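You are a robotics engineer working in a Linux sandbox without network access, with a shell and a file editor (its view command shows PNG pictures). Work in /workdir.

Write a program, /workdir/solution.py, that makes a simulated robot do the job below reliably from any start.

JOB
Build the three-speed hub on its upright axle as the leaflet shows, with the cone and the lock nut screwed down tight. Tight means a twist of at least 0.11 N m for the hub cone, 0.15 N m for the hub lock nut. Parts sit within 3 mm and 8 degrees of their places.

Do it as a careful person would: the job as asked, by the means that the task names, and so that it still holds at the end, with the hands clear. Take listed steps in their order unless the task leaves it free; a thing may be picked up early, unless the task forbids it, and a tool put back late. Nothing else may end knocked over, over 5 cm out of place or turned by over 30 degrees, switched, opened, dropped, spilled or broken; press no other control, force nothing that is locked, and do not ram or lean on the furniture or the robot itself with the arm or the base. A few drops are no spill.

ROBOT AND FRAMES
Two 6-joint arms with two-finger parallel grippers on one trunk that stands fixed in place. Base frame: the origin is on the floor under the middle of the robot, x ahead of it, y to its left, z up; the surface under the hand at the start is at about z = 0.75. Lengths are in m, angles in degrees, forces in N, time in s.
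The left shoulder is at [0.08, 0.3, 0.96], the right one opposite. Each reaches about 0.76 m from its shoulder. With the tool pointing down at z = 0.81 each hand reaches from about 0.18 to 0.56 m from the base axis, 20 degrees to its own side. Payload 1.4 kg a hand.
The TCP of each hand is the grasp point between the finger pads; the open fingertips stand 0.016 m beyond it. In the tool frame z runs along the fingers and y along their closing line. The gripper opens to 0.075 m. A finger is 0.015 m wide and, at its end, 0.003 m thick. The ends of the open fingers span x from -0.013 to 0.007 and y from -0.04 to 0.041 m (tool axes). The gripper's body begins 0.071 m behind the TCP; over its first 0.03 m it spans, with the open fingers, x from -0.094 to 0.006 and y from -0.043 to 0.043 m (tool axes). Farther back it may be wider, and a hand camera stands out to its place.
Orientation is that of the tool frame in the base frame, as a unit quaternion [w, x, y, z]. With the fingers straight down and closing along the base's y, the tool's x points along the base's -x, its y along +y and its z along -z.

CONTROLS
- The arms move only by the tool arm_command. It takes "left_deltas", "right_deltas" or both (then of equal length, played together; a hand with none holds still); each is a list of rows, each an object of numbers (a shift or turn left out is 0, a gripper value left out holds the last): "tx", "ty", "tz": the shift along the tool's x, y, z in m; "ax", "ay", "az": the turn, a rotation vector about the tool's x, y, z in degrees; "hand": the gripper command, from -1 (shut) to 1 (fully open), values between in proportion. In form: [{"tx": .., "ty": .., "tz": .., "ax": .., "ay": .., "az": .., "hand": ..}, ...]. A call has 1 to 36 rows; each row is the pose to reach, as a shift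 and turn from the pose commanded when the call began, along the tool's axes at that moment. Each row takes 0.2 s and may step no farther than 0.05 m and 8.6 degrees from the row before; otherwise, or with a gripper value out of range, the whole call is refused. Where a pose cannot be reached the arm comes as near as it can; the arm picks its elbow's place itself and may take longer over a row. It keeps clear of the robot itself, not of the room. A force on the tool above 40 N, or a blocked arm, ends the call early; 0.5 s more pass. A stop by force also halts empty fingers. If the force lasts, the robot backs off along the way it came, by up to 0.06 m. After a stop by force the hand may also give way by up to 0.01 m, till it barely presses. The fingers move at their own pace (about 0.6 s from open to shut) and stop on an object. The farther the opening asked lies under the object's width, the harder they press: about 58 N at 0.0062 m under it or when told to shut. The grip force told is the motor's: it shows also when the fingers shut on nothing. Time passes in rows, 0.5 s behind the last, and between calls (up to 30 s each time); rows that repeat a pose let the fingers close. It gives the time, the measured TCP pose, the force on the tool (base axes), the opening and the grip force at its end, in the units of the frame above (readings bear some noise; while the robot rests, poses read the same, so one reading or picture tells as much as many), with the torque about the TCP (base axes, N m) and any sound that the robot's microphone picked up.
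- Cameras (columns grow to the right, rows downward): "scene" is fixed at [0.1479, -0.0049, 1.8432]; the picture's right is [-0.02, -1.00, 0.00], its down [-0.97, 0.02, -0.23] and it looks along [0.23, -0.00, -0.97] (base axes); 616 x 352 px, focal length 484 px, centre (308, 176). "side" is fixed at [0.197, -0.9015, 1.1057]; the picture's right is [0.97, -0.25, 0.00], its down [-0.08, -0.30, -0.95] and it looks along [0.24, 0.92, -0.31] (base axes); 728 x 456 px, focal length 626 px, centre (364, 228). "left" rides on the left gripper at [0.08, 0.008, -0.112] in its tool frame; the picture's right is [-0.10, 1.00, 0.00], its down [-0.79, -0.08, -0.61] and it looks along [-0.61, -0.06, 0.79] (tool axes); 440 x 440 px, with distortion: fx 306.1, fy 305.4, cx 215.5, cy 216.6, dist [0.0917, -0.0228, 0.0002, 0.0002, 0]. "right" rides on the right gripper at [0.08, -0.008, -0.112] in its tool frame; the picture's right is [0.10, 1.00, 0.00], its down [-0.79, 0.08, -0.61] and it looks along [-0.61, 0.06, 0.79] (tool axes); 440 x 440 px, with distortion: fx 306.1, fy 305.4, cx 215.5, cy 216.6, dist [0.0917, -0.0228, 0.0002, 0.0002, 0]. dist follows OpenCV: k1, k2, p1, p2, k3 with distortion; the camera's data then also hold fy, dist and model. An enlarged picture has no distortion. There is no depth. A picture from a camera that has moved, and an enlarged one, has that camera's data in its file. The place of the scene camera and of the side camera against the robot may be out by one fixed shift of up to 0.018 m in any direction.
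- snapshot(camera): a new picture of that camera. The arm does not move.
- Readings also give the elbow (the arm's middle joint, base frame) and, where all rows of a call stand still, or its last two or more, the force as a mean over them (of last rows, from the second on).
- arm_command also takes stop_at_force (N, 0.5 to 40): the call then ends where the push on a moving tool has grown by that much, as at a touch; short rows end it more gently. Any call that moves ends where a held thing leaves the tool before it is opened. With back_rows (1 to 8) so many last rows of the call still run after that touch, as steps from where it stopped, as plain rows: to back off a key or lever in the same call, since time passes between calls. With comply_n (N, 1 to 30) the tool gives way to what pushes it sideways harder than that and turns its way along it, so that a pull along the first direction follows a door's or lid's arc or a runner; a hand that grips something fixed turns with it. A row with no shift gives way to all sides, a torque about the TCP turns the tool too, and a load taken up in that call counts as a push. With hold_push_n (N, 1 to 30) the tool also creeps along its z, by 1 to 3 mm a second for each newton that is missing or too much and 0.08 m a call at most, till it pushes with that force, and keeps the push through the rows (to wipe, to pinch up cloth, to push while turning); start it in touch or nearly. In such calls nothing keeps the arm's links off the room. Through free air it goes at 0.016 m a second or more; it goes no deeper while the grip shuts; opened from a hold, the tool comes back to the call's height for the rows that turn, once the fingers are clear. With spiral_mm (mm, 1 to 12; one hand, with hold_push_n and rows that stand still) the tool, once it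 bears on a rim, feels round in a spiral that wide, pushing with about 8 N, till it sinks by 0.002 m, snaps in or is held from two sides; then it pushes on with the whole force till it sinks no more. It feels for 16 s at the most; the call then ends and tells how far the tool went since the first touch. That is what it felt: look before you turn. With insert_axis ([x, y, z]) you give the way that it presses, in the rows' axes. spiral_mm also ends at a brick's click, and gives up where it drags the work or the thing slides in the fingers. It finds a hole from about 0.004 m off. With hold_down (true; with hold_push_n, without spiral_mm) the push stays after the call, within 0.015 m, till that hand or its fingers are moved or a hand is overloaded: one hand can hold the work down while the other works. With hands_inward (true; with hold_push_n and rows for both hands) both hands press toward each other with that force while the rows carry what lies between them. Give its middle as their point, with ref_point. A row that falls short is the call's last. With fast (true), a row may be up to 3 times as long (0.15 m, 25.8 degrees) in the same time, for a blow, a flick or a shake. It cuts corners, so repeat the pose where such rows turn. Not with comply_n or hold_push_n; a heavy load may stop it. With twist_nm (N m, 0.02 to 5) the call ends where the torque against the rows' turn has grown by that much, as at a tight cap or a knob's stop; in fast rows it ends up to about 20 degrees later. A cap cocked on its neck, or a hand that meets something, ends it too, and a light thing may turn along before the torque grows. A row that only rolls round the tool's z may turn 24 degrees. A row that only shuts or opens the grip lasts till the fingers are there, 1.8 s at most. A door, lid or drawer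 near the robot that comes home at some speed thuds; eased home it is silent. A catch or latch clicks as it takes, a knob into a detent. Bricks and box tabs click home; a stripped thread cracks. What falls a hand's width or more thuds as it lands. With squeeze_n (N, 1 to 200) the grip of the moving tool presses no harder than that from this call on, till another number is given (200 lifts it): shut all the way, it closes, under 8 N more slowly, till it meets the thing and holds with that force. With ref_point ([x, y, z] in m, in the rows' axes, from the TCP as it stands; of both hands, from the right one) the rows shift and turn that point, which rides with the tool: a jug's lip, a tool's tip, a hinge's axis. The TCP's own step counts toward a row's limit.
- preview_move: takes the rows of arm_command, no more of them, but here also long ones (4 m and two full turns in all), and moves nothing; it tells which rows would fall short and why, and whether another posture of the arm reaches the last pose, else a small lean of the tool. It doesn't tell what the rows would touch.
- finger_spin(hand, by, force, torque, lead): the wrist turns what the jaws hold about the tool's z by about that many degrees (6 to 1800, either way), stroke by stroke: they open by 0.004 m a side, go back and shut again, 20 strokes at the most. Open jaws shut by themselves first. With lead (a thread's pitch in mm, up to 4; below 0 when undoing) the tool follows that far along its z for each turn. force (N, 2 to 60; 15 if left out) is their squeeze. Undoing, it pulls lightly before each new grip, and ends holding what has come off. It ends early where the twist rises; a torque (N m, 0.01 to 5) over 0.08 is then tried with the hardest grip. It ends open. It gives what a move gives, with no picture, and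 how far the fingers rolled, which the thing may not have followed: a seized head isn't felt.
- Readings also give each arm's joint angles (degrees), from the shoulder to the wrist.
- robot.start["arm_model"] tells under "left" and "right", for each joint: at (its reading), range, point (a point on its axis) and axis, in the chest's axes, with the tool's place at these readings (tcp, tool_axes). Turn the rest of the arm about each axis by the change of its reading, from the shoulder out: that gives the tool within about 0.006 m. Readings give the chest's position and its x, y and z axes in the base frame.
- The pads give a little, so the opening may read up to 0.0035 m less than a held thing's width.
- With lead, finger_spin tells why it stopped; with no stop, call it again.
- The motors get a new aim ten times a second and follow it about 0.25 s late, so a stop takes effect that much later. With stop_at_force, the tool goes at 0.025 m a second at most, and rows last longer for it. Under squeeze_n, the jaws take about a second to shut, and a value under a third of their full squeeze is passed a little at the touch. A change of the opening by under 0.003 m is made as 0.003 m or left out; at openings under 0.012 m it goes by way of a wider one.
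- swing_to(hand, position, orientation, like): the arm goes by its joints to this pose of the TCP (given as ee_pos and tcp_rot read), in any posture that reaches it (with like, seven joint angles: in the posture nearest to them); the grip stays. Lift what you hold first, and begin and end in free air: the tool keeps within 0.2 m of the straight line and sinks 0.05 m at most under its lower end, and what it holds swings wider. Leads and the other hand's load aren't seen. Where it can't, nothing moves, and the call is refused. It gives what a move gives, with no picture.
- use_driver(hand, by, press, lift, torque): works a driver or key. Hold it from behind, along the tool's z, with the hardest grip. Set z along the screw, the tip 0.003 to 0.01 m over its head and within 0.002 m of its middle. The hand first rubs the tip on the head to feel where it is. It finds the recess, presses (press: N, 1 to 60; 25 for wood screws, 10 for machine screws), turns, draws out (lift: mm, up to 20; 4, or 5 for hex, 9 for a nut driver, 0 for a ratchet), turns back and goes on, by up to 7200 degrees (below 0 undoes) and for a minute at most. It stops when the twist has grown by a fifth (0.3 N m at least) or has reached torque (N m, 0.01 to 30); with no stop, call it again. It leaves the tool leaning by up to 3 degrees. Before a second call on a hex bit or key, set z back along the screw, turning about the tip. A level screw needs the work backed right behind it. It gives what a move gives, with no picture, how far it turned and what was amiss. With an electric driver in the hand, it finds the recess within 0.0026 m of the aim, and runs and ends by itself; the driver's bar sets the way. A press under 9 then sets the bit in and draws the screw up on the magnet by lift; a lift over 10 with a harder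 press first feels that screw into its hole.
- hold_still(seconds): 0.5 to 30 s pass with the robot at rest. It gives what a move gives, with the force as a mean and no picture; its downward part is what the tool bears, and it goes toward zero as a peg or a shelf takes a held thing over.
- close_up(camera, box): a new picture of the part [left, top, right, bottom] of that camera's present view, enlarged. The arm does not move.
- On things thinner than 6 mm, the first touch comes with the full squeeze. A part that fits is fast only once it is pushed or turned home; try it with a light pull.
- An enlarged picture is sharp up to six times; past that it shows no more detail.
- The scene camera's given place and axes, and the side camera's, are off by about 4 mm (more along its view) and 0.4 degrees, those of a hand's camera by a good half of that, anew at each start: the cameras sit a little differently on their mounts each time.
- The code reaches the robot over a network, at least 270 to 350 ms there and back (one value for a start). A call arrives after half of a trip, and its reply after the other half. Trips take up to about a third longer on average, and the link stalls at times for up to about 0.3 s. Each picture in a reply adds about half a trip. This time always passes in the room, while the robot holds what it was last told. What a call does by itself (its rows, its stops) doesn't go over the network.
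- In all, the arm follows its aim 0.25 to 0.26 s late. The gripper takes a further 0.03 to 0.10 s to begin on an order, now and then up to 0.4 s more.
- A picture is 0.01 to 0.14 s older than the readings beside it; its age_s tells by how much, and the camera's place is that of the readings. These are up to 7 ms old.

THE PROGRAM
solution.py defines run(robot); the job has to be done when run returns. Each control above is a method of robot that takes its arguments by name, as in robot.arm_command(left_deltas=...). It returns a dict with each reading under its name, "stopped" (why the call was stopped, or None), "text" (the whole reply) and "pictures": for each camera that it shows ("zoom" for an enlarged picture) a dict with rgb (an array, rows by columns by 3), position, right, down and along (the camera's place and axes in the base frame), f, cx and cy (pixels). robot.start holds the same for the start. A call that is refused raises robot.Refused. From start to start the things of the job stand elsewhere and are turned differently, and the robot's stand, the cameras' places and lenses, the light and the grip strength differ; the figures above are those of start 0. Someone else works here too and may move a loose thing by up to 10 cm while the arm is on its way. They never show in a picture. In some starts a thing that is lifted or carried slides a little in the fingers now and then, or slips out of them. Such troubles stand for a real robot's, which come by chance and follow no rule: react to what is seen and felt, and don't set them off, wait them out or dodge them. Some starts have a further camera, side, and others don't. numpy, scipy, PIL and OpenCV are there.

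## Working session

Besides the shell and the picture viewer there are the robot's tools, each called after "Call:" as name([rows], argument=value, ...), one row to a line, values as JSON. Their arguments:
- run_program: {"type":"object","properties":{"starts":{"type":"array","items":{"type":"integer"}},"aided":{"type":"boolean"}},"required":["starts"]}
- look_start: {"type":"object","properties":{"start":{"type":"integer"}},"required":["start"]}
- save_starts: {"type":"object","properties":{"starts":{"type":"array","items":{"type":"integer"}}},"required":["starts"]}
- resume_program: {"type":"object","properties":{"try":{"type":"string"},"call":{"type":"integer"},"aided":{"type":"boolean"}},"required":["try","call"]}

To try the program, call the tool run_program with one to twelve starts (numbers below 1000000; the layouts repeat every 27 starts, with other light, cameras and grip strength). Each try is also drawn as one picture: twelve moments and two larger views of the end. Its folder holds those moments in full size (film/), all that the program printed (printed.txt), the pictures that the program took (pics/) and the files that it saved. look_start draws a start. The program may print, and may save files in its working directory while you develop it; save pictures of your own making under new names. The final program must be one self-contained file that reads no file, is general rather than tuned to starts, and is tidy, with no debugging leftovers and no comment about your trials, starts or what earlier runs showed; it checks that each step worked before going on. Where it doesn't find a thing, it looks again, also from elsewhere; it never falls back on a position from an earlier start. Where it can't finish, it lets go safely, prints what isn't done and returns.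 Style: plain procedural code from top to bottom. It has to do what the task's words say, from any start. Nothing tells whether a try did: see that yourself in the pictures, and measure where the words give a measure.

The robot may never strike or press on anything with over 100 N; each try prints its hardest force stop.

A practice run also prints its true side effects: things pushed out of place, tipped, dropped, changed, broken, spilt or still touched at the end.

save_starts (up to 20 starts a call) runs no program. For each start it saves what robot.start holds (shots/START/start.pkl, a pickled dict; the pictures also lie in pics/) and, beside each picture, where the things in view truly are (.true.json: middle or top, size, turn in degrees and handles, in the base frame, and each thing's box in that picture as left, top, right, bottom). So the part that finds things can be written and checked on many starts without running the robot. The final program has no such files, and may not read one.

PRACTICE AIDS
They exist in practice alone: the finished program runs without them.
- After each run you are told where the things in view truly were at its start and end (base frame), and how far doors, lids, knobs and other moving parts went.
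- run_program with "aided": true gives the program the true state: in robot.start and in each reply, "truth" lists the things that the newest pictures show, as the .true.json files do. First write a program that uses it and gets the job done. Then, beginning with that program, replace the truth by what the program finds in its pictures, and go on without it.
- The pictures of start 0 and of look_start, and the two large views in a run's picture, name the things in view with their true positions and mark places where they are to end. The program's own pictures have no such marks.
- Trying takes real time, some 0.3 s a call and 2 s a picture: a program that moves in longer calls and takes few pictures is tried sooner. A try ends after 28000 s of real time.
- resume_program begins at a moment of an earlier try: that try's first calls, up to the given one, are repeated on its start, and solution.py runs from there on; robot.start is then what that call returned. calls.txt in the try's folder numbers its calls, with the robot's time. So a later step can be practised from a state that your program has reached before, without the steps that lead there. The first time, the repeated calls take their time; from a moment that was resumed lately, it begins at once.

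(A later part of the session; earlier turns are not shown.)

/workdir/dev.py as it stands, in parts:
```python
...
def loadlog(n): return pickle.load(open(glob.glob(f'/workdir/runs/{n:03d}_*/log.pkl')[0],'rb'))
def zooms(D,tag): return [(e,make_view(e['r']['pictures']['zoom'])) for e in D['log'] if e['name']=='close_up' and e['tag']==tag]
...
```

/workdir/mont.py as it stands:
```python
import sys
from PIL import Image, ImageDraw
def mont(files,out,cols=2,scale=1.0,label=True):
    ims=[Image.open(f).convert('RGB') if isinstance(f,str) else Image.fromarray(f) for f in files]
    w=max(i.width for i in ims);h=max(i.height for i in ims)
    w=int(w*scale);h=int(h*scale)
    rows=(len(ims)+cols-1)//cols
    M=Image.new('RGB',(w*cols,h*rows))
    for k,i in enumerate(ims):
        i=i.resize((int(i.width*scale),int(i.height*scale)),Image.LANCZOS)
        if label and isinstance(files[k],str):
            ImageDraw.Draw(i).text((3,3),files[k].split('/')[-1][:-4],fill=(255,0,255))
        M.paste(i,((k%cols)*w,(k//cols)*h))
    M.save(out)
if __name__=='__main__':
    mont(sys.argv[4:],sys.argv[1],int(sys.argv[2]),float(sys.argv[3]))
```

```bash
cd /workdir && cat src/c_vision.py dev.py lib0.py t6.py mk.sh
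```

```text
# ---------------------------------------------------------------- pictures

def make_view(picture):
    """A picture without distortion, with its lens, its stated pose and its colour gradients."""
    rgb, f, centre = picture["rgb"], picture["f"], np.array([picture["cx"], picture["cy"]]) - 0.5
    if "dist" in picture:
        lens = np.array([[f, 0, centre[0]], [0, picture["fy"], centre[1]], [0, 0, 1]])
        plain = np.array([[f, 0, centre[0]], [0, f, centre[1]], [0, 0, 1]])
        maps = cv2.initUndistortRectifyMap(lens, np.asarray(picture["dist"], float), None, plain, rgb.shape[1::-1], cv2.CV_32FC1)
        rgb = cv2.remap(rgb, *maps, cv2.INTER_LINEAR, borderMode=cv2.BORDER_REPLICATE)
    stated = np.eye(4)
    stated[:3, :3] = Rotation.from_matrix(np.c_[picture["right"], picture["down"], picture["along"]]).as_matrix()
    stated[:3, 3] = np.asarray(picture["position"]) * 1000
    tone = np.log(cv2.GaussianBlur(rgb.astype(np.float32), (0, 0), 0.9) + 20)
    grey = tone.mean(2, keepdims=True)
    tone = grey + 2.0 * (tone - grey)
    slopes = [cv2.Sobel(tone, cv2.CV_32F, *d, ksize=3) / 8 for d in ((1, 0), (0, 1))]
    tensor = np.dstack([(slopes[0] * slopes[0]).mean(2), (slopes[0] * slopes[1]).mean(2), (slopes[1] * slopes[1]).mean(2)])
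    return dict(rgb=rgb, f=f, centre=centre, stated=stated, tensor=tensor)


def to_pixels(view, points):
    """Pixels of points given in the camera's frame."""
    return points[..., :2] / np.maximum(points[..., 2:], 1.0) * view["f"] + view["centre"]


def to_rays(view, pixels):
    flat = (np.asarray(pixels, float) - view["centre"]) / view["f"]
    return np.concatenate([flat, np.ones(flat.shape[:-1] + (1,))], -1)


def sample(image, pixels):
    pixels = pixels.astype(np.float32)
    return cv2.remap(image, pixels[..., 0], pixels[..., 1], cv2.INTER_LINEAR, borderValue=0)


def edge_strength(view, pixels, normals):
    """0 to 1: how clearly an edge runs across the normals at the pixels (points by samples)."""
    xx, xy, yy = np.moveaxis(sample(view["tensor"], pixels), -1, 0)
    nx, ny = normals[:, :1].astype(np.float32), normals[:, 1:].astype(np.float32)
    across = xx * nx * nx + 2 * xy * nx * ny + yy * ny * ny
    return np.sqrt(np.maximum(across - 3 * (xx + yy - across), 0))


def visible_edges(view, shape, T, screens=(), gap=3.0):
    """Edge points of a shape at pose T (camera frame) that are in the picture and behind none of the screens."""
    eye = inverse(T)[:3, 3]
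    depth = max(apply(T, (0, 0, (shape[0]["low"] + shape[-1]["high"]) / 2))[2], 50)
    points, directions = edge_points(shape, eye, gap * depth / view["f"])
    pixels = to_pixels(view, apply(T, points))
    keep = ((pixels > 3) & (pixels < np.array(view["rgb"].shape[1::-1]) - 4)).all(1)
    points, directions = points[keep], directions[keep]
    for screen, S in ((shape, T),) + tuple(screens):
        keep = ~hidden(screen, apply(inverse(S) @ T, points), inverse(S)[:3, 3])
        points, directions = points[keep], directions[keep]
    return points, directions


def trace(view, T, points, directions):
    """Pixels and unit normals of edge points."""
    pixels = to_pixels(view, apply(T, points))
    along = unit(to_pixels(view, apply(T, points + 0.01 * directions)) - pixels)
    return pixels, np.c_[-along[:, 1], along[:, 0]]


def best_shift(view, pixels, normals, reach):
    """The shift in the picture, within reach pixels, that lays the edge points best on edges."""
    keep = np.linspace(0, len(pixels) - 1, min(len(pixels), 300)).astype(int)
    step = max(1.0, reach / 24)
    grid = np.arange(-reach, reach + step / 2, step)
    shifts = np.stack(np.meshgrid(grid, grid), -1).reshape(-1, 2)
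    soft = dict(tensor=cv2.GaussianBlur(view["tensor"], (0, 0), 0.6 * step))
    strength = edge_strength(soft, pixels[keep, None] + shifts, normals[keep])
    score = (strength / (strength + 0.02)).mean(0) * (1 - 0.1 * (shifts ** 2).sum(1) / reach ** 2)
    return shifts[score.argmax()], score.max()


def edge_offsets(view, pixels, normals, width):
    """For each point: how far along its normal the edges within about width pixels lie, and how clear they are."""
    along = np.arange(-np.ceil(2.5 * width) - 1, np.ceil(2.5 * width) + 1.1, 0.5)
    strength = edge_strength(view, pixels[:, None] + along[:, None] * normals[:, None], normals)
    left, mid, right = strength[:, :-2], strength[:, 1:-1], strength[:, 2:]
    peak = (mid > left) & (mid >= right)
    place = along[1:-1] + 0.25 * (right - left) / np.maximum(2 * mid - left - right, 1e-6) * peak
    weight = peak * mid ** 2 / (mid ** 2 + 0.02 ** 2) * np.exp(-0.5 * (place / width) ** 2)
    total = weight.sum(1) + 1e-9
    return (weight * place).sum(1) / total, np.minimum(total, 1)


def fit_edges(layout, spread, start=None, widths=(6, 3, 1.5, 1)):
    """Fits parameters so that shapes lie on the edges of pictures.

    layout(x) lists (view, shape, pose in the camera's frame, screens); spread is how far each parameter may be
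    from zero. Returns the parameters, their covariance, and for each entry the share of its edges that was found.
    """
    spread = np.asarray(spread, float)
    x = np.zeros(len(spread)) if start is None else np.array(start, float)
    for stage, width in enumerate(widths):
        if stage < 2:
            edges = [visible_edges(*entry) for entry in layout(x)]
        for _ in range(4):
            entries = layout(x)
            moved = [layout(x + step) for step in np.eye(len(x)) * 1e-3]
            information, pull, found = np.diag(spread ** -2.0), -x / spread ** 2, []
            for k, ((view, _, T, _), (points, directions)) in enumerate(zip(entries, edges)):
                if len(points) < 5:
                    found.append(0.0)
                    continue
                pixels, normals = trace(view, T, points, directions)
                offsets, weight = edge_offsets(view, pixels, normals, width)
                slope = np.array([((to_pixels(view, apply(other[k][2], points)) - pixels) * normals).sum(1) for other in moved]) * 1e3
                found.append(weight.mean())
                weight = weight * 0.5 / width ** 2
                information += (slope * weight) @ slope.T
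                pull += (slope * weight) @ offsets
            x = x + np.linalg.solve(information, pull)
    return x, np.linalg.inv(information), found

import glob,pickle,sys,json,time
for f in sorted(glob.glob('/workdir/src/*.py')): exec(compile(open(f).read(),f,'exec'))
from mont import mont
np.set_printoptions(precision=2,suppress=True,linewidth=200)
def overlay(view,items,s=2,cols=((255,0,255),(0,255,255),(255,255,0),(0,255,0))):
    im=cv2.resize(view['rgb'],None,fx=s,fy=s,interpolation=cv2.INTER_CUBIC)
    for k,(shape,T,scr) in enumerate(items):
        p,d=visible_edges(view,shape,T,scr)
        for u in (to_pixels(view,apply(T,p))+0.5)*s-0.5:
            im[int(round(u[1])),int(round(u[0]))]=cols[k%4]
            if s>=2: im[int(round(u[1]))+1,int(round(u[0]))]=cols[k%4]
    return im
def loadlog(n): return pickle.load(open(glob.glob(f'/workdir/runs/{n:03d}_*/log.pkl')[0],'rb'))
def zooms(D,tag): return [(e,make_view(e['r']['pictures']['zoom'])) for e in D['log'] if e['name']=='close_up' and e['tag']==tag]
def locate(view,shape,W,cam=None,reach=40,spread=(8,8,8,3,3,3),screens=()):
    cam=view['stated'] if cam is None else cam
    T=inverse(cam)@W
    p,d=visible_edges(view,shape,T)
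    sh,sc=best_shift(view,*trace(view,T,p,d),reach)
    T=pose(turn=np.degrees([-sh[1]/view['f'],sh[0]/view['f'],0]))@T
    x,C,f=fit_edges(lambda x:[(view,shape,nudged(T,x),screens)],spread,widths=(8,5,3,1.5,1))
    return nudged(T,x),f[0],C
def refine_dims(build,dims,free,views,poses,widths=(5,3,2,1.5,1,1),prior=1.0,ang=3):
    dims=dict(dims); poses=list(poses); n=len(free)
    for width in widths:
      for it in range(3):
        shape=build(**dims); pert=[build(**{**dims,k:dims[k]+1e-5}) for k in free]
        N=n+6*len(views); H=np.diag(np.r_[[prior**-2]*n,[.01,.01,.01,ang**-2,ang**-2,.1]*len(views)]); g=np.zeros(N); fs=[]
        for i,(v,T) in enumerate(zip(views,poses)):
            eye=inverse(T)[:3,3]; sp=2.137*T[2,3]/v['f']
            p,d=edge_points(shape,eye,sp); px=to_pixels(v,apply(T,p))
            keep=((px>3)&(px<np.array(v['rgb'].shape[1::-1])-4)).all(1)&~hidden(shape,p,eye)
            px,nm=trace(v,T,p[keep],d[keep]); off,w=edge_offsets(v,px,nm,width); fs.append(w.mean())
            S=np.zeros((N,keep.sum()))
            for j,s in enumerate(pert):
                pp=edge_points(s,eye,sp)[0]
                if len(pp)==len(p): S[j]=((to_pixels(v,apply(T,pp[keep]))-px)*nm).sum(1)*1e5
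            S[np.abs(S)>1e3]=0
            for j in range(6): S[n+6*i+j]=((to_pixels(v,apply(nudged(T,np.eye(6)[j]*1e-3),p[keep]))-px)*nm).sum(1)*1e3
            w=w*0.5/width**2; H+=(S*w)@S.T; g+=(S*w)@off
        x=np.linalg.solve(H,g)
        for j,k in enumerate(free): dims[k]+=x[j]
        poses=[nudged(T,x[n+6*i:n+6*i+6]) for i,T in enumerate(poses)]
    sd=np.sqrt(np.diag(np.linalg.inv(H)))
    print(' '.join('%s=%.2f(%.2f)'%(k,dims[k],sd[j]) for j,k in enumerate(free)),'found',np.array(fs))
    return dims,poses
import numpy as np, pickle, time, cv2
from scipy.spatial.transform import Rotation as Rot
def q2R(q): return Rot.from_quat([q[1],q[2],q[3],q[0]]).as_matrix()
def R2q(R):
    x,y,z,w=Rot.from_matrix(R).as_quat(); return [float(w),float(x),float(y),float(z)]
DOWN=np.diag([-1.,1,-1])
def ori(yaw=0,pitch=0,roll=0):
    # pitch>0: fingers point forward
    return Rot.from_euler('z',yaw,degrees=True).as_matrix()@Rot.from_euler('y',-pitch,degrees=True).as_matrix()@Rot.from_euler('x',roll,degrees=True).as_matrix()@DOWN
class X:
    def __init__(s,robot):
        s.robot=robot; s.last=robot.start; s.log=[]; s.arm={h:Arm(robot.start,h) for h in ('left','right')} if 'arm_model' in robot.start else None
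        s.cmd={h:(np.array(robot.start[h+'_ee_pos']),q2R(robot.start[h+'_tcp_rot'])) for h in('left','right')}
    def call(s,name,tag=None,**k):
        t=time.time(); r=getattr(s.robot,name)(**k)
        if 'left_ee_pos' in r: s.last=r
        s.log.append(dict(name=name,tag=tag,args=k,r=r,wall=time.time()-t,cmd=dict(s.cmd),last={a:b for a,b in s.last.items() if a!='pictures'}))
        return r
    def pose(s,h): return np.array(s.last[h+'_ee_pos']),q2R(s.last[h+'_tcp_rot'])
    def rows(s,h,p,R,step=0.03,astep=6,hand=None,hold=0):
        p0,R0=s.cmd[h]; d=R0.T@(p-p0); a=Rot.from_matrix(R0.T@R).as_rotvec(degrees=True)
        n=int(max(1,np.ceil(np.linalg.norm(d)/step),np.ceil(np.linalg.norm(a)/astep)))
        out=[]
        for i in list(range(1,n+1))+[n]*hold:
            f=i/n; r=dict(zip(('tx','ty','tz','ax','ay','az'),[float(v) for v in np.r_[d*f,a*f]]))
            if hand is not None: r['hand']=hand
            out.append(r)
        return out
    def move(s,h,p=None,R=None,step=0.03,astep=6,hand=None,hold=0,tag=None,**k):
        p=s.cmd[h][0] if p is None else np.array(p,float); R=s.cmd[h][1] if R is None else R
        rows=s.rows(h,p,R,step,astep,hand,hold)
        s.cmd[h]=(p,R)
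        r=s.call('arm_command',tag,**{h+'_deltas':rows},**k)
        if r['stopped'] or 'out of reach' in r['text']:
            print('!!',h,r['stopped'],[l for l in r['text'].split('\n') if 'reach' in l]); s.cmd[h]=s.pose(h)
        return r
    def swing(s,h,p,R,**k):
        r=s.call('swing_to',hand=h,position=[float(v) for v in p],orientation=R2q(R),**k)
        s.cmd[h]=(np.array(p,float),R); return r
    def snap(s,c,tag=None): return s.call('snapshot',tag,camera=c)['pictures'][c]
    def zoom(s,c,u,v,z,tag=None,size=(440,440)):
        w,hh=size[0]/z/2,size[1]/z/2
        u=min(max(u,w),size[0]-w); v=min(max(v,hh),size[1]-hh)
        return s.call('close_up',tag,camera=c,box=[float(u-w),float(v-hh),float(u+w),float(v+hh)])['pictures']['zoom']
    def save(s,n='log.pkl'): pickle.dump(dict(start=s.robot.start,log=s.log),open(n,'wb'))
def project(pic,P):
    P=np.atleast_2d(P)-pic['position']
    x=P@pic['right']/(P@pic['along']); y=P@pic['down']/(P@pic['along'])
    if 'dist' in pic:
        k=pic['dist']; r2=x*x+y*y; f=1+k[0]*r2+k[1]*r2*r2; x,y=x*f,y*f
    return np.c_[pic['cx']+pic['f']*x,pic['cy']+pic.get('fy',pic['f'])*y]
CAM={'left':np.array([0.08,0.008,-0.112]),'right':np.array([0.08,-0.008,-0.112])}
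def camaxes(x,h):
    p=x.robot.start['pictures'][h]; R=q2R(x.robot.start[h+'_tcp_rot'])
    return R.T@np.c_[p['right'],p['down'],p['along']]
def aim(x,h,T,R,u,v,d):
    ray=camaxes(x,h)@np.array([(u-215.5)/306,(v-216.6)/306,1]); ray/=np.linalg.norm(ray)
    return np.array(T)-R@(CAM[h]+ray*d)
def blobnear(pic,uv):
    f=np.log(cv2.GaussianBlur(pic['rgb'].astype(np.float32),(0,0),1.0)+4)
    a=f[...,0]-f[...,1]; b=f[...,1]-f[...,2]
    m=np.hypot((a-np.median(a[:180]))*1.5,b-np.median(b[:180]))>0.2
    n,l,st,c=cv2.connectedComponentsWithStats(cv2.morphologyEx(m.astype(np.uint8),cv2.MORPH_OPEN,np.ones((3,3))))
    k=1+np.argmin(np.linalg.norm(c[1:]-uv,axis=1))
    return (st[k,:2]+st[k,2:4]/2,st[k,2:4].max()) if np.linalg.norm(c[k]-uv)<45 else (uv,150)
def travel(x,h,p,R,z=0.96):
    c=x.cmd[h][0]; p=np.array(p)
    def high(c):
        az=azim(h,c); t=np.array([c[0],c[1],max(z,c[2])])
        for pitch in range(10,70,5):
            if x.arm[h].ik(t,ori(az,pitch))[1]>6: return t,ori(az,pitch)
    if c[2]<z: x.move(h,*high(c),step=0.02)
    x.swing(h,*high(p))
    x.move(h,p,R,step=0.02)
def azim(h,T): return np.degrees(np.arctan2(T[1]-(0.3 if h=='left' else -0.3),T[0]-0.06))
J=[0,1,3,4,5,6]
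class Arm:
    def __init__(s,start,h):
        m=start['arm_model'][h]; c=np.array(start['chest position'])
        s.at=np.radians(m['at'])[J]; s.rng=np.radians(m['range'])[J]; s.pt=np.array(m['point'])[J]+c
        s.ax=np.array(m['axis'])[J]; s.ax/=np.linalg.norm(s.ax,axis=1)[:,None]
        s.p=np.array(m['tcp'])+c; s.R=Rot.from_matrix(np.array(m['tool_axes']).T).as_matrix()
    def fk(s,q,full=False):
        R=np.eye(3); t=np.zeros(3); A=[];P=[]
        for i in range(6):
            A.append(R@s.ax[i]); P.append(R@s.pt[i]+t)
            Ri=cv2.Rodrigues(s.ax[i]*(q[i]-s.at[i]))[0]
            t=t+R@(s.pt[i]-Ri@s.pt[i]); R=R@Ri
        p=R@s.p+t
        if full:
            A=np.array(A);P=np.array(P)
            return p,R@s.R,np.r_[np.cross(A,p-P).T,A.T],A,P
        return p,R@s.R
    def ik(s,p,R,q=None):
        q=s.at.copy() if q is None else q.copy()
        for it in range(60):
            pp,RR,Jc,_,_=s.fk(q,True)
            e=np.r_[p-pp,cv2.Rodrigues(R@RR.T)[0].ravel()]
            if np.abs(e).max()<1e-5: break
            d=Jc.T@np.linalg.solve(Jc@Jc.T+1e-5*np.eye(6),e); q+=d*min(1,0.4/np.abs(d).max())
        m=np.degrees(np.minimum(q-s.rng[:,0],s.rng[:,1]-q)).min()
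        return q,(m if np.abs(e).max()<1e-4 else -99)
from dev import *
D=loadlog(7)
def stand(px=35,py=55,pz=5,sx=27,sy=47,sr=4.4,sz=6.2,bx=21.9,by=25.9,bz=18.7,fr=13,f0=25,f1=28,r1=7.64,s0=79.4,s1=92,rs=7.7,rc=6.2,c1=96,r2=4.65,t0=127.4,t1=161.3,r3=4.78,r4=3.8,ph=0):
    sun=toothed(14,[(-.3,6.2),(-.12,rs),(.12,rs),(.3,6.2)])
    return [slab(0,pz,oblong(px,py))]+[slab(pz,sz,circle(sr,(a*sx,b*sy))) for a in(1,-1) for b in (1,-1)]+[slab(pz,bz,oblong(bx,by),edges='t'),slab(bz,f0,9,edges=''),slab(f0,f1,fr),slab(f1,s0,r1,edges='ts'),slab(s0,s1,rs-.3,edges=''),slab(s1,s1+.1,rc,edges='b'),slab(s1+.1,c1,r2,edges=''),slab(c1,t0,r2),slab(t0,t1-1,r3,edges='s'),slab(t1-1,t1,r4,edges='t')]
import inspect
dims={k:p.default for k,p in inspect.signature(stand).parameters.items()}
_,poses=pickle.load(open('tmp/stand.pkl','rb')); views=[v for e,v in zooms(D,'stand')]
sh=stand()
A=zooms(D,'axle'); S=[e for e in D['log'] if e['name']=='snapshot' and e['tag']=='axle']
for k in (0,1):
    v=make_view(S[k]['r']['pictures'][('right','left')[k]]); T,f,C=locate(v,sh,pose((396,-58,750)),reach=25); print(f)
    for e,z in A[4*k:4*k+4]:
        views.append(z); poses.append(T)
    # four close-ups share one pose
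    x,C,f=fit_edges(lambda x:[(z,sh,nudged(T,x),()) for e,z in A[4*k:4*k+4]],[3,3,3,1,1,1]); poses[-4:]=[nudged(T,x)]*4; print(x,f)
dims,poses=refine_dims(stand,dims,[k for k in dims if k not in('py','rs','ph')],views,poses,prior=1,widths=(3,2,1.5,1))
pickle.dump((dims,poses),open('tmp/stand2.pkl','wb'))
sh=stand(**dims)
mont([overlay(views[i],[(sh,poses[i],())]) for i in (-8,-2,-1,-6)],'tmp/a.png',4,0.55)
obs=[(e['last'],e['args']['camera'],v['stated'],T) for (e,v),T in zip(zooms(D,'stand'),poses)]
for j in (0,4,5,1,3):
    for e,v in zooms(D,'play%d'%j):
        cam=v['stated']; W=A[0][1]['stated']@poses[-8]
        T,f,C=locate(v,sh,W,reach=20); obs.append((e['last'],'right',cam,T))
        print(j,e['last']['right_joint angles'],difference(cam@T,W),round(f,2))
pickle.dump(obs,open('tmp/obs7.pkl','wb'))
#!/bin/bash
# mk.sh lib... exp -> solution.py
cat "$@" > /workdir/solution.py
```

View /workdir/start0/pics/000_scene.png

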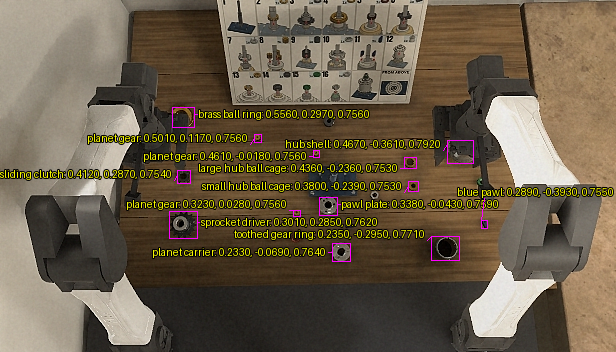

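View /workdir/start0/pics/000_side.png

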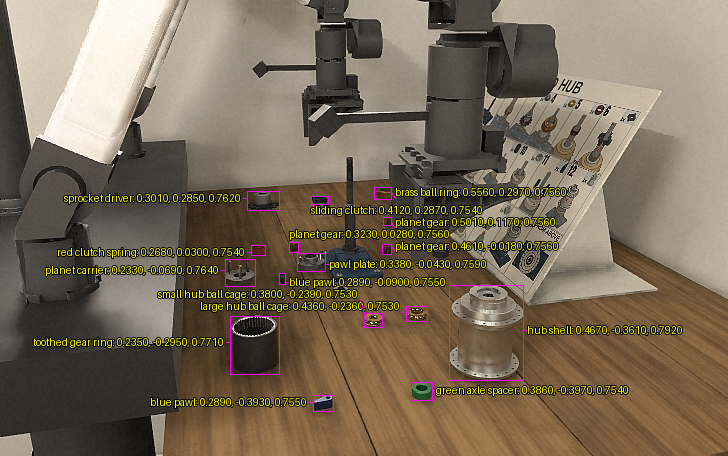

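```bash
cd /workdir && ls shots/0 shots/0/pics && python3 -c "
import json,pickle
d=json.load(open('shots/0/pics/'+[f for f in __import__('os').listdir('shots/0/pics') if 'scene' in f and 'true' in f][0]))
print(json.dumps(d)[:2500])
s=pickle.load(open('shots/0/start.pkl','rb'))
print(s.keys()); print(s['arm_model']['right']); print(s['text'][:1500])
"; cat e3.py; cat mont.py
```

```text
shots/0:
pics
start.pkl

shots/0/pics:
000_left.json
000_left.png
000_left.true.json
000_right.json
000_right.png
000_right.true.json
000_scene.json
000_scene.png
000_scene.true.json
000_side.json
000_side.png
000_side.true.json
{"time_s": 0.0, "things": [{"name": "large hub ball cage", "centre": [0.436, -0.236, 0.753], "size": [0.026, 0.026, 0.007], "yaw": 66.0, "tilt": 0, "foot_top_z": [0.75, 0.757], "box": [404, 157, 416, 168]}, {"name": "sprocket driver", "centre": [0.301, 0.285, 0.762], "size": [0.06, 0.058, 0.025], "yaw": -131.0, "tilt": 0, "foot_top_z": [0.75, 0.775], "box": [169, 211, 197, 238]}, {"name": "brass ball ring", "centre": [0.556, 0.297, 0.756], "size": [0.056, 0.056, 0.012], "yaw": 57.0, "tilt": 0, "foot_top_z": [0.75, 0.762], "box": [172, 107, 194, 127]}, {"name": "red clutch spring", "centre": [0.268, 0.03, 0.754], "size": [0.023, 0.022, 0.009], "yaw": 122.0, "tilt": 0, "foot_top_z": [0.75, 0.759]}, {"name": "sliding clutch", "centre": [0.412, 0.287, 0.754], "size": [0.034, 0.034, 0.008], "yaw": 44.0, "tilt": 0, "foot_top_z": [0.75, 0.758], "box": [177, 170, 190, 183]}, {"name": "planet carrier", "centre": [0.233, -0.069, 0.764], "size": [0.041, 0.04, 0.027], "yaw": 62.0, "tilt": 0, "foot_top_z": [0.75, 0.777], "box": [332, 243, 350, 261]}, {"name": "toothed gear ring", "centre": [0.235, -0.295, 0.771], "size": [0.049, 0.049, 0.042], "yaw": -39.0, "tilt": 0, "foot_top_z":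 [0.75, 0.792], "box": [431, 236, 459, 260]}, {"name": "pawl plate", "centre": [0.338, -0.043, 0.759], "size": [0.041, 0.041, 0.017], "yaw": -170.0, "tilt": 0, "foot_top_z": [0.75, 0.767], "box": [319, 197, 337, 215]}, {"name": "hub shell", "centre": [0.467, -0.361, 0.792], "size": [0.072, 0.072, 0.084], "yaw": -130.0, "tilt": 0, "foot_top_z": [0.75, 0.834], "box": [447, 140, 473, 163]}, {"name": "small hub ball cage", "centre": [0.38, -0.239, 0.753], "size": [0.022, 0.022, 0.007], "yaw": 103.0, "tilt": 0, "foot_top_z": [0.75, 0.757], "box": [408, 181, 418, 191]}, {"name": "green axle spacer", "centre": [0.386, -0.397, 0.754], "size": [0.02, 0.02, 0.008], "yaw": 79.0, "tilt": 0, "foot_top_z": [0.75, 0.758]}, {"name": "planet gear", "centre": [0.323, 0.028, 0.756], "size": [0.013, 0.012, 0.012], "yaw": 55.0, "tilt": 0, "foot_top_z": [0.75, 0.762], "box": [293, 210, 300, 216]}, {"name": "planet gear", "centre": [0.461, -0.018, 0.756], "size": [0.013, 0.012, 0.012], "yaw": 50.0, "tilt": 0, "foot_top_z": [0.75, 0.762], "box": [313, 150, 319, 157]}, {"name": "planet gear", "centre": [0.501, 0.117, 0.756], "size": [0.013, 0.012, 0.012], "yaw": 83.0, "tilt": 0, "foot_top_z": [0.75, 0.762], "box": [254, 134, 261, 142]}, {"name": "blue pawl", "centre": [0.289, -0.393, 0.755], "size": [0.008, 0.019, 0.
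dict_keys(['stopped', 'text', 't', 'left_ee_pos', 'left_tcp_rot', 'left_force', 'left_ft_torque', 'left_width', 'left_grasp_force', 'left_joint angles', 'left_elbow', 'right_ee_pos', 'right_tcp_rot', 'right_force', 'right_ft_torque', 'right_width', 'right_grasp_force', 'right_joint angles', 'right_elbow', 'chest position', 'chest axes', 'pictures', 'arm_model'])
{'at': [-0.17, 27.08, 0.0, 93.1, 59.62, 90.35, -0.22], 'range': [[-148.0, 173.0], [-88.0, 118.0], [0.0, 0.0], [2.0, 175.0], [-88.0, 88.0], [2.0, 178.0], [-118.0, 118.0]], 'point': [[0.06, -0.3, -0.0409], [0.08, -0.3, 0.0], [0.08, -0.3, 0.0], [0.2002, -0.3004, 0.2351], [0.4421, -0.3011, 0.1638], [0.4819, -0.3013, 0.0899], [0.4425, -0.3014, 0.0545]], 'axis': [[0.0, 0.0, 1.0], [0.003, 1.0, 0.0], [0.0, 0.0, 0.0], [0.003, 1.0, 0.0], [0.003, 1.0, 0.0], [-1.0, 0.003, -0.0036], [0.0036, -0.0062, -1.0]], 'slides': [False, False, False, False, False, False, False], 'tcp': [0.399, -0.3022, -0.0767], 'tool_axes': [[-1.0, -0.0009, -0.0036], [-0.0009, 1.0, -0.0062], [0.0036, -0.0062, -1.0]]}
t: 0.0
left_ee_pos: [0.3984, 0.3002, 0.8841]
left_tcp_rot: [0.001, 0.003, 1.0, 0.003]
left_force: [-0.4, -0.8, 0.3]
left_ft_torque: [0.04, 0.0, -0.02]
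left_width: 0.075
left_grasp_force: 0.1
left_joint angles: [0.2, 27.0, 0.0, 93.1, 59.8, 90.3, -0.1]
left_elbow: [0.2, 0.3, 1.1948]
right_ee_pos: [0.399, -0.3021, 0.8833]
right_tcp_rot: [0.002, -0.001, 1.0, -0.003]
right_force: [-0.4, 0.6, 0.5]
right_ft_torque: [0.01, -0.01, 0.0]
right_width: 0.075
right_grasp_force: 0.0
right_joint angles: [-0.2, 27.1, 0.0, 93.1, 59.6, 90.4, -0.2]
right_elbow: [0.1999, -0.3002, 1.195]
chest position: [0.0, -0.0, 0.9601]
chest axes: [[1.0, 0.0, 0.0], [0.0, 1.0, 0.0], [0.0, 0.0, 1.0]]
def run(robot):
    x=X(robot); rng=np.random.default_rng(1)
    S=np.array([0.395,-0.058,0.75])
    def view(h,T,az,pitch,u,v,d,roll=0):
        while True:
            R=ori(az,pitch,roll); p=aim(x,h,T,R,u,v,d)
            if x.arm[h].ik(p,R)[1]>3: return p,R
            pitch+=2
            if pitch>80: return None
    try:
        for h in ('right','left'):
            sg=1 if h=='left' else -1
            # own fingers
            travel(x,h,[0.33,0.2*sg,0.93],ori(0,10))
            for hand in (1,0,-0.5,-1):
                x.move(h,hand=hand,hold=4); pic=x.snap(h,'fing'); x.zoom(h,215,215,2,'fing')
                if hand<0: x.zoom(h,215,195,6,'fing')
                if h=='right':
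                    for c,sz in (('side',(728,456)),('scene',(616,352))):
                        uv=project(robot.start['pictures'][c],x.pose(h)[0]+[0.02,0,0.05])[0]; x.zoom(c,*uv,3,'grip',sz)
            x.move(h,hand=1,hold=3)
            n=0
            while n<16:
                T=S+[0,0,0.05]
                r=view(h,T,azim(h,T)+rng.uniform(-45,45),rng.uniform(0,45),rng.uniform(170,260),rng.uniform(110,170),rng.uniform(0.25,0.36))
                if r is None or r[0][2]<0.86 or r[0][0]<0.25: continue
                if r[0][2]<0.935 and np.linalg.norm(r[0][:2]-S[:2])<0.11: continue
                if (r[0]+r[1]@CAM[h])[0]<0.17: continue
                n+=1
                x.swing(h,x.cmd[h][0]*[1,1,0]+[0,0,0.97],ori(azim(h,x.cmd[h][0]),35)) if x.cmd[h][0][2]<0.935 else None
                travel(x,h,*r,z=0.93)
                pic=x.snap(h,'stand'); x.zoom(h,*project(pic,S+[0,0,0.04])[0],2,'stand')
            p,R=view(h,S+[0,0,0.09],azim(h,S),45,215,150,0.25)
            travel(x,h,p,R); pic=x.snap(h,'axle')
            for z in (0.02,0.06,0.1,0.14): x.zoom(h,*project(pic,S+[0,0,z])[0],5,'axle')
            if h=='right':
                uv=project(pic,S+[0,0,0.1])[0]
                q=x.arm[h].ik(p,R)[0]
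                for j,dq in ((0,0.4),(4,0.7),(5,1.0),(1,0.4),(3,0.7)):
                    for k in (1,2,1,0,-1,-2,-1,0):
                        qq=q.copy(); qq[j]+=np.radians(dq*k); x.move(h,*x.arm[h].fk(qq)); x.zoom(h,*project(pic,S+[0,0,0.05])[0],2.3,'play%d'%j)
            travel(x,h,[0.35,0.35*sg,0.96],ori(0,15))
        h='left'
        for T in ([0.665,0.13,0.86],[0.665,-0.12,0.86],[0.64,-0.02,0.8]):
            p,R=view(h,T,-20,35,215,120,0.3); travel(x,h,p,R); x.snap(h,'leaf')
            for du in (-110,0,110):
                for v in (55,150): x.zoom(h,215+du,v,3.5,'leaf')
    finally:
        x.save()
import sys
from PIL import Image, ImageDraw
def mont(files,out,cols=2,scale=1.0,label=True):
    ims=[Image.open(f).convert('RGB') if isinstance(f,str) else Image.fromarray(f) for f in files]
    w=max(i.width for i in ims);h=max(i.height for i in ims)
    w=int(w*scale);h=int(h*scale)
    rows=(len(ims)+cols-1)//cols
    M=Image.new('RGB',(w*cols,h*rows))
    for k,i in enumerate(ims):
        i=i.resize((int(i.width*scale),int(i.height*scale)),Image.LANCZOS)
        if label and isinstance(files[k],str):
            ImageDraw.Draw(i).text((3,3),files[k].split('/')[-1][:-4],fill=(255,0,255))
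        M.paste(i,((k%cols)*w,(k//cols)*h))
    M.save(out)
if __name__=='__main__':
    mont(sys.argv[4:],sys.argv[1],int(sys.argv[2]),float(sys.argv[3]))
```

```bash
cd /workdir && cat > t7.py <<'E'
from dev import *
D=loadlog(6)
tags='cageL,cageS,spacer,pawl,ring,shell,nut,carrier,plate,cone,planet,spring,clutch,driver,brass'.split(',')
ims=[]
for t in tags:
    z=zooms(D,t); print(t,[(round(v['f']),v['stated'][:3,3].round()) for e,v in z])
    ims+=[v['rgb'] for e,v in z]
mont(ims[:16],'tmp/a.png',4,0.9); mont(ims[16:],'tmp/b.png',4,0.9)
E
python3 t7.py
```

```text
cageL [(1862, array([ 430., -239.,  943.])), (1838, array([ 286., -268.,  884.]))]
cageS [(1860, array([ 398., -237.,  942.])), (1838, array([ 231., -274.,  885.]))]
spacer [(1860, array([ 386., -414.,  945.])), (1838, array([ 365., -243.,  886.]))]
pawl [(1862, array([ 298., -408.,  943.])), (1840, array([ 185., -280.,  888.]))]
ring [(1860, array([ 253., -297.,  965.])), (1844, array([ 152., -301.,  941.]))]
shell [(1003, array([ 415., -355., 1030.])), (1163, array([ 292., -341.,  967.]))]
nut [(1860, array([ 335., -163., 1056.])), (1838, array([ 159., -258.,  950.]))]
carrier [(1858, array([248., -52., 950.])), (1585, array([ 160., -175.,  905.]))]
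plate [(1858, array([ 295.,  -88., 1054.])), (787, array([ 176., -204.,  953.]))]
cone [(1860, array([ 414., -123., 1023.])), (1840, array([ 290., -194., 1002.]))]
planet [(1860, array([ 282.,   77., 1057.])), (1840, array([171., 202., 954.]))]
spring [(1858, array([259.,  23., 963.])), (1840, array([327., 170., 887.]))]
clutch [(1801, array([417., 291., 944.])), (1838, array([259., 301., 885.]))]
driver [(953, array([318., 288., 950.])), (1237, array([149., 303., 893.]))]
brass [(1086, array([480., 300., 934.])), (1334, array([401., 306., 888.]))]
```

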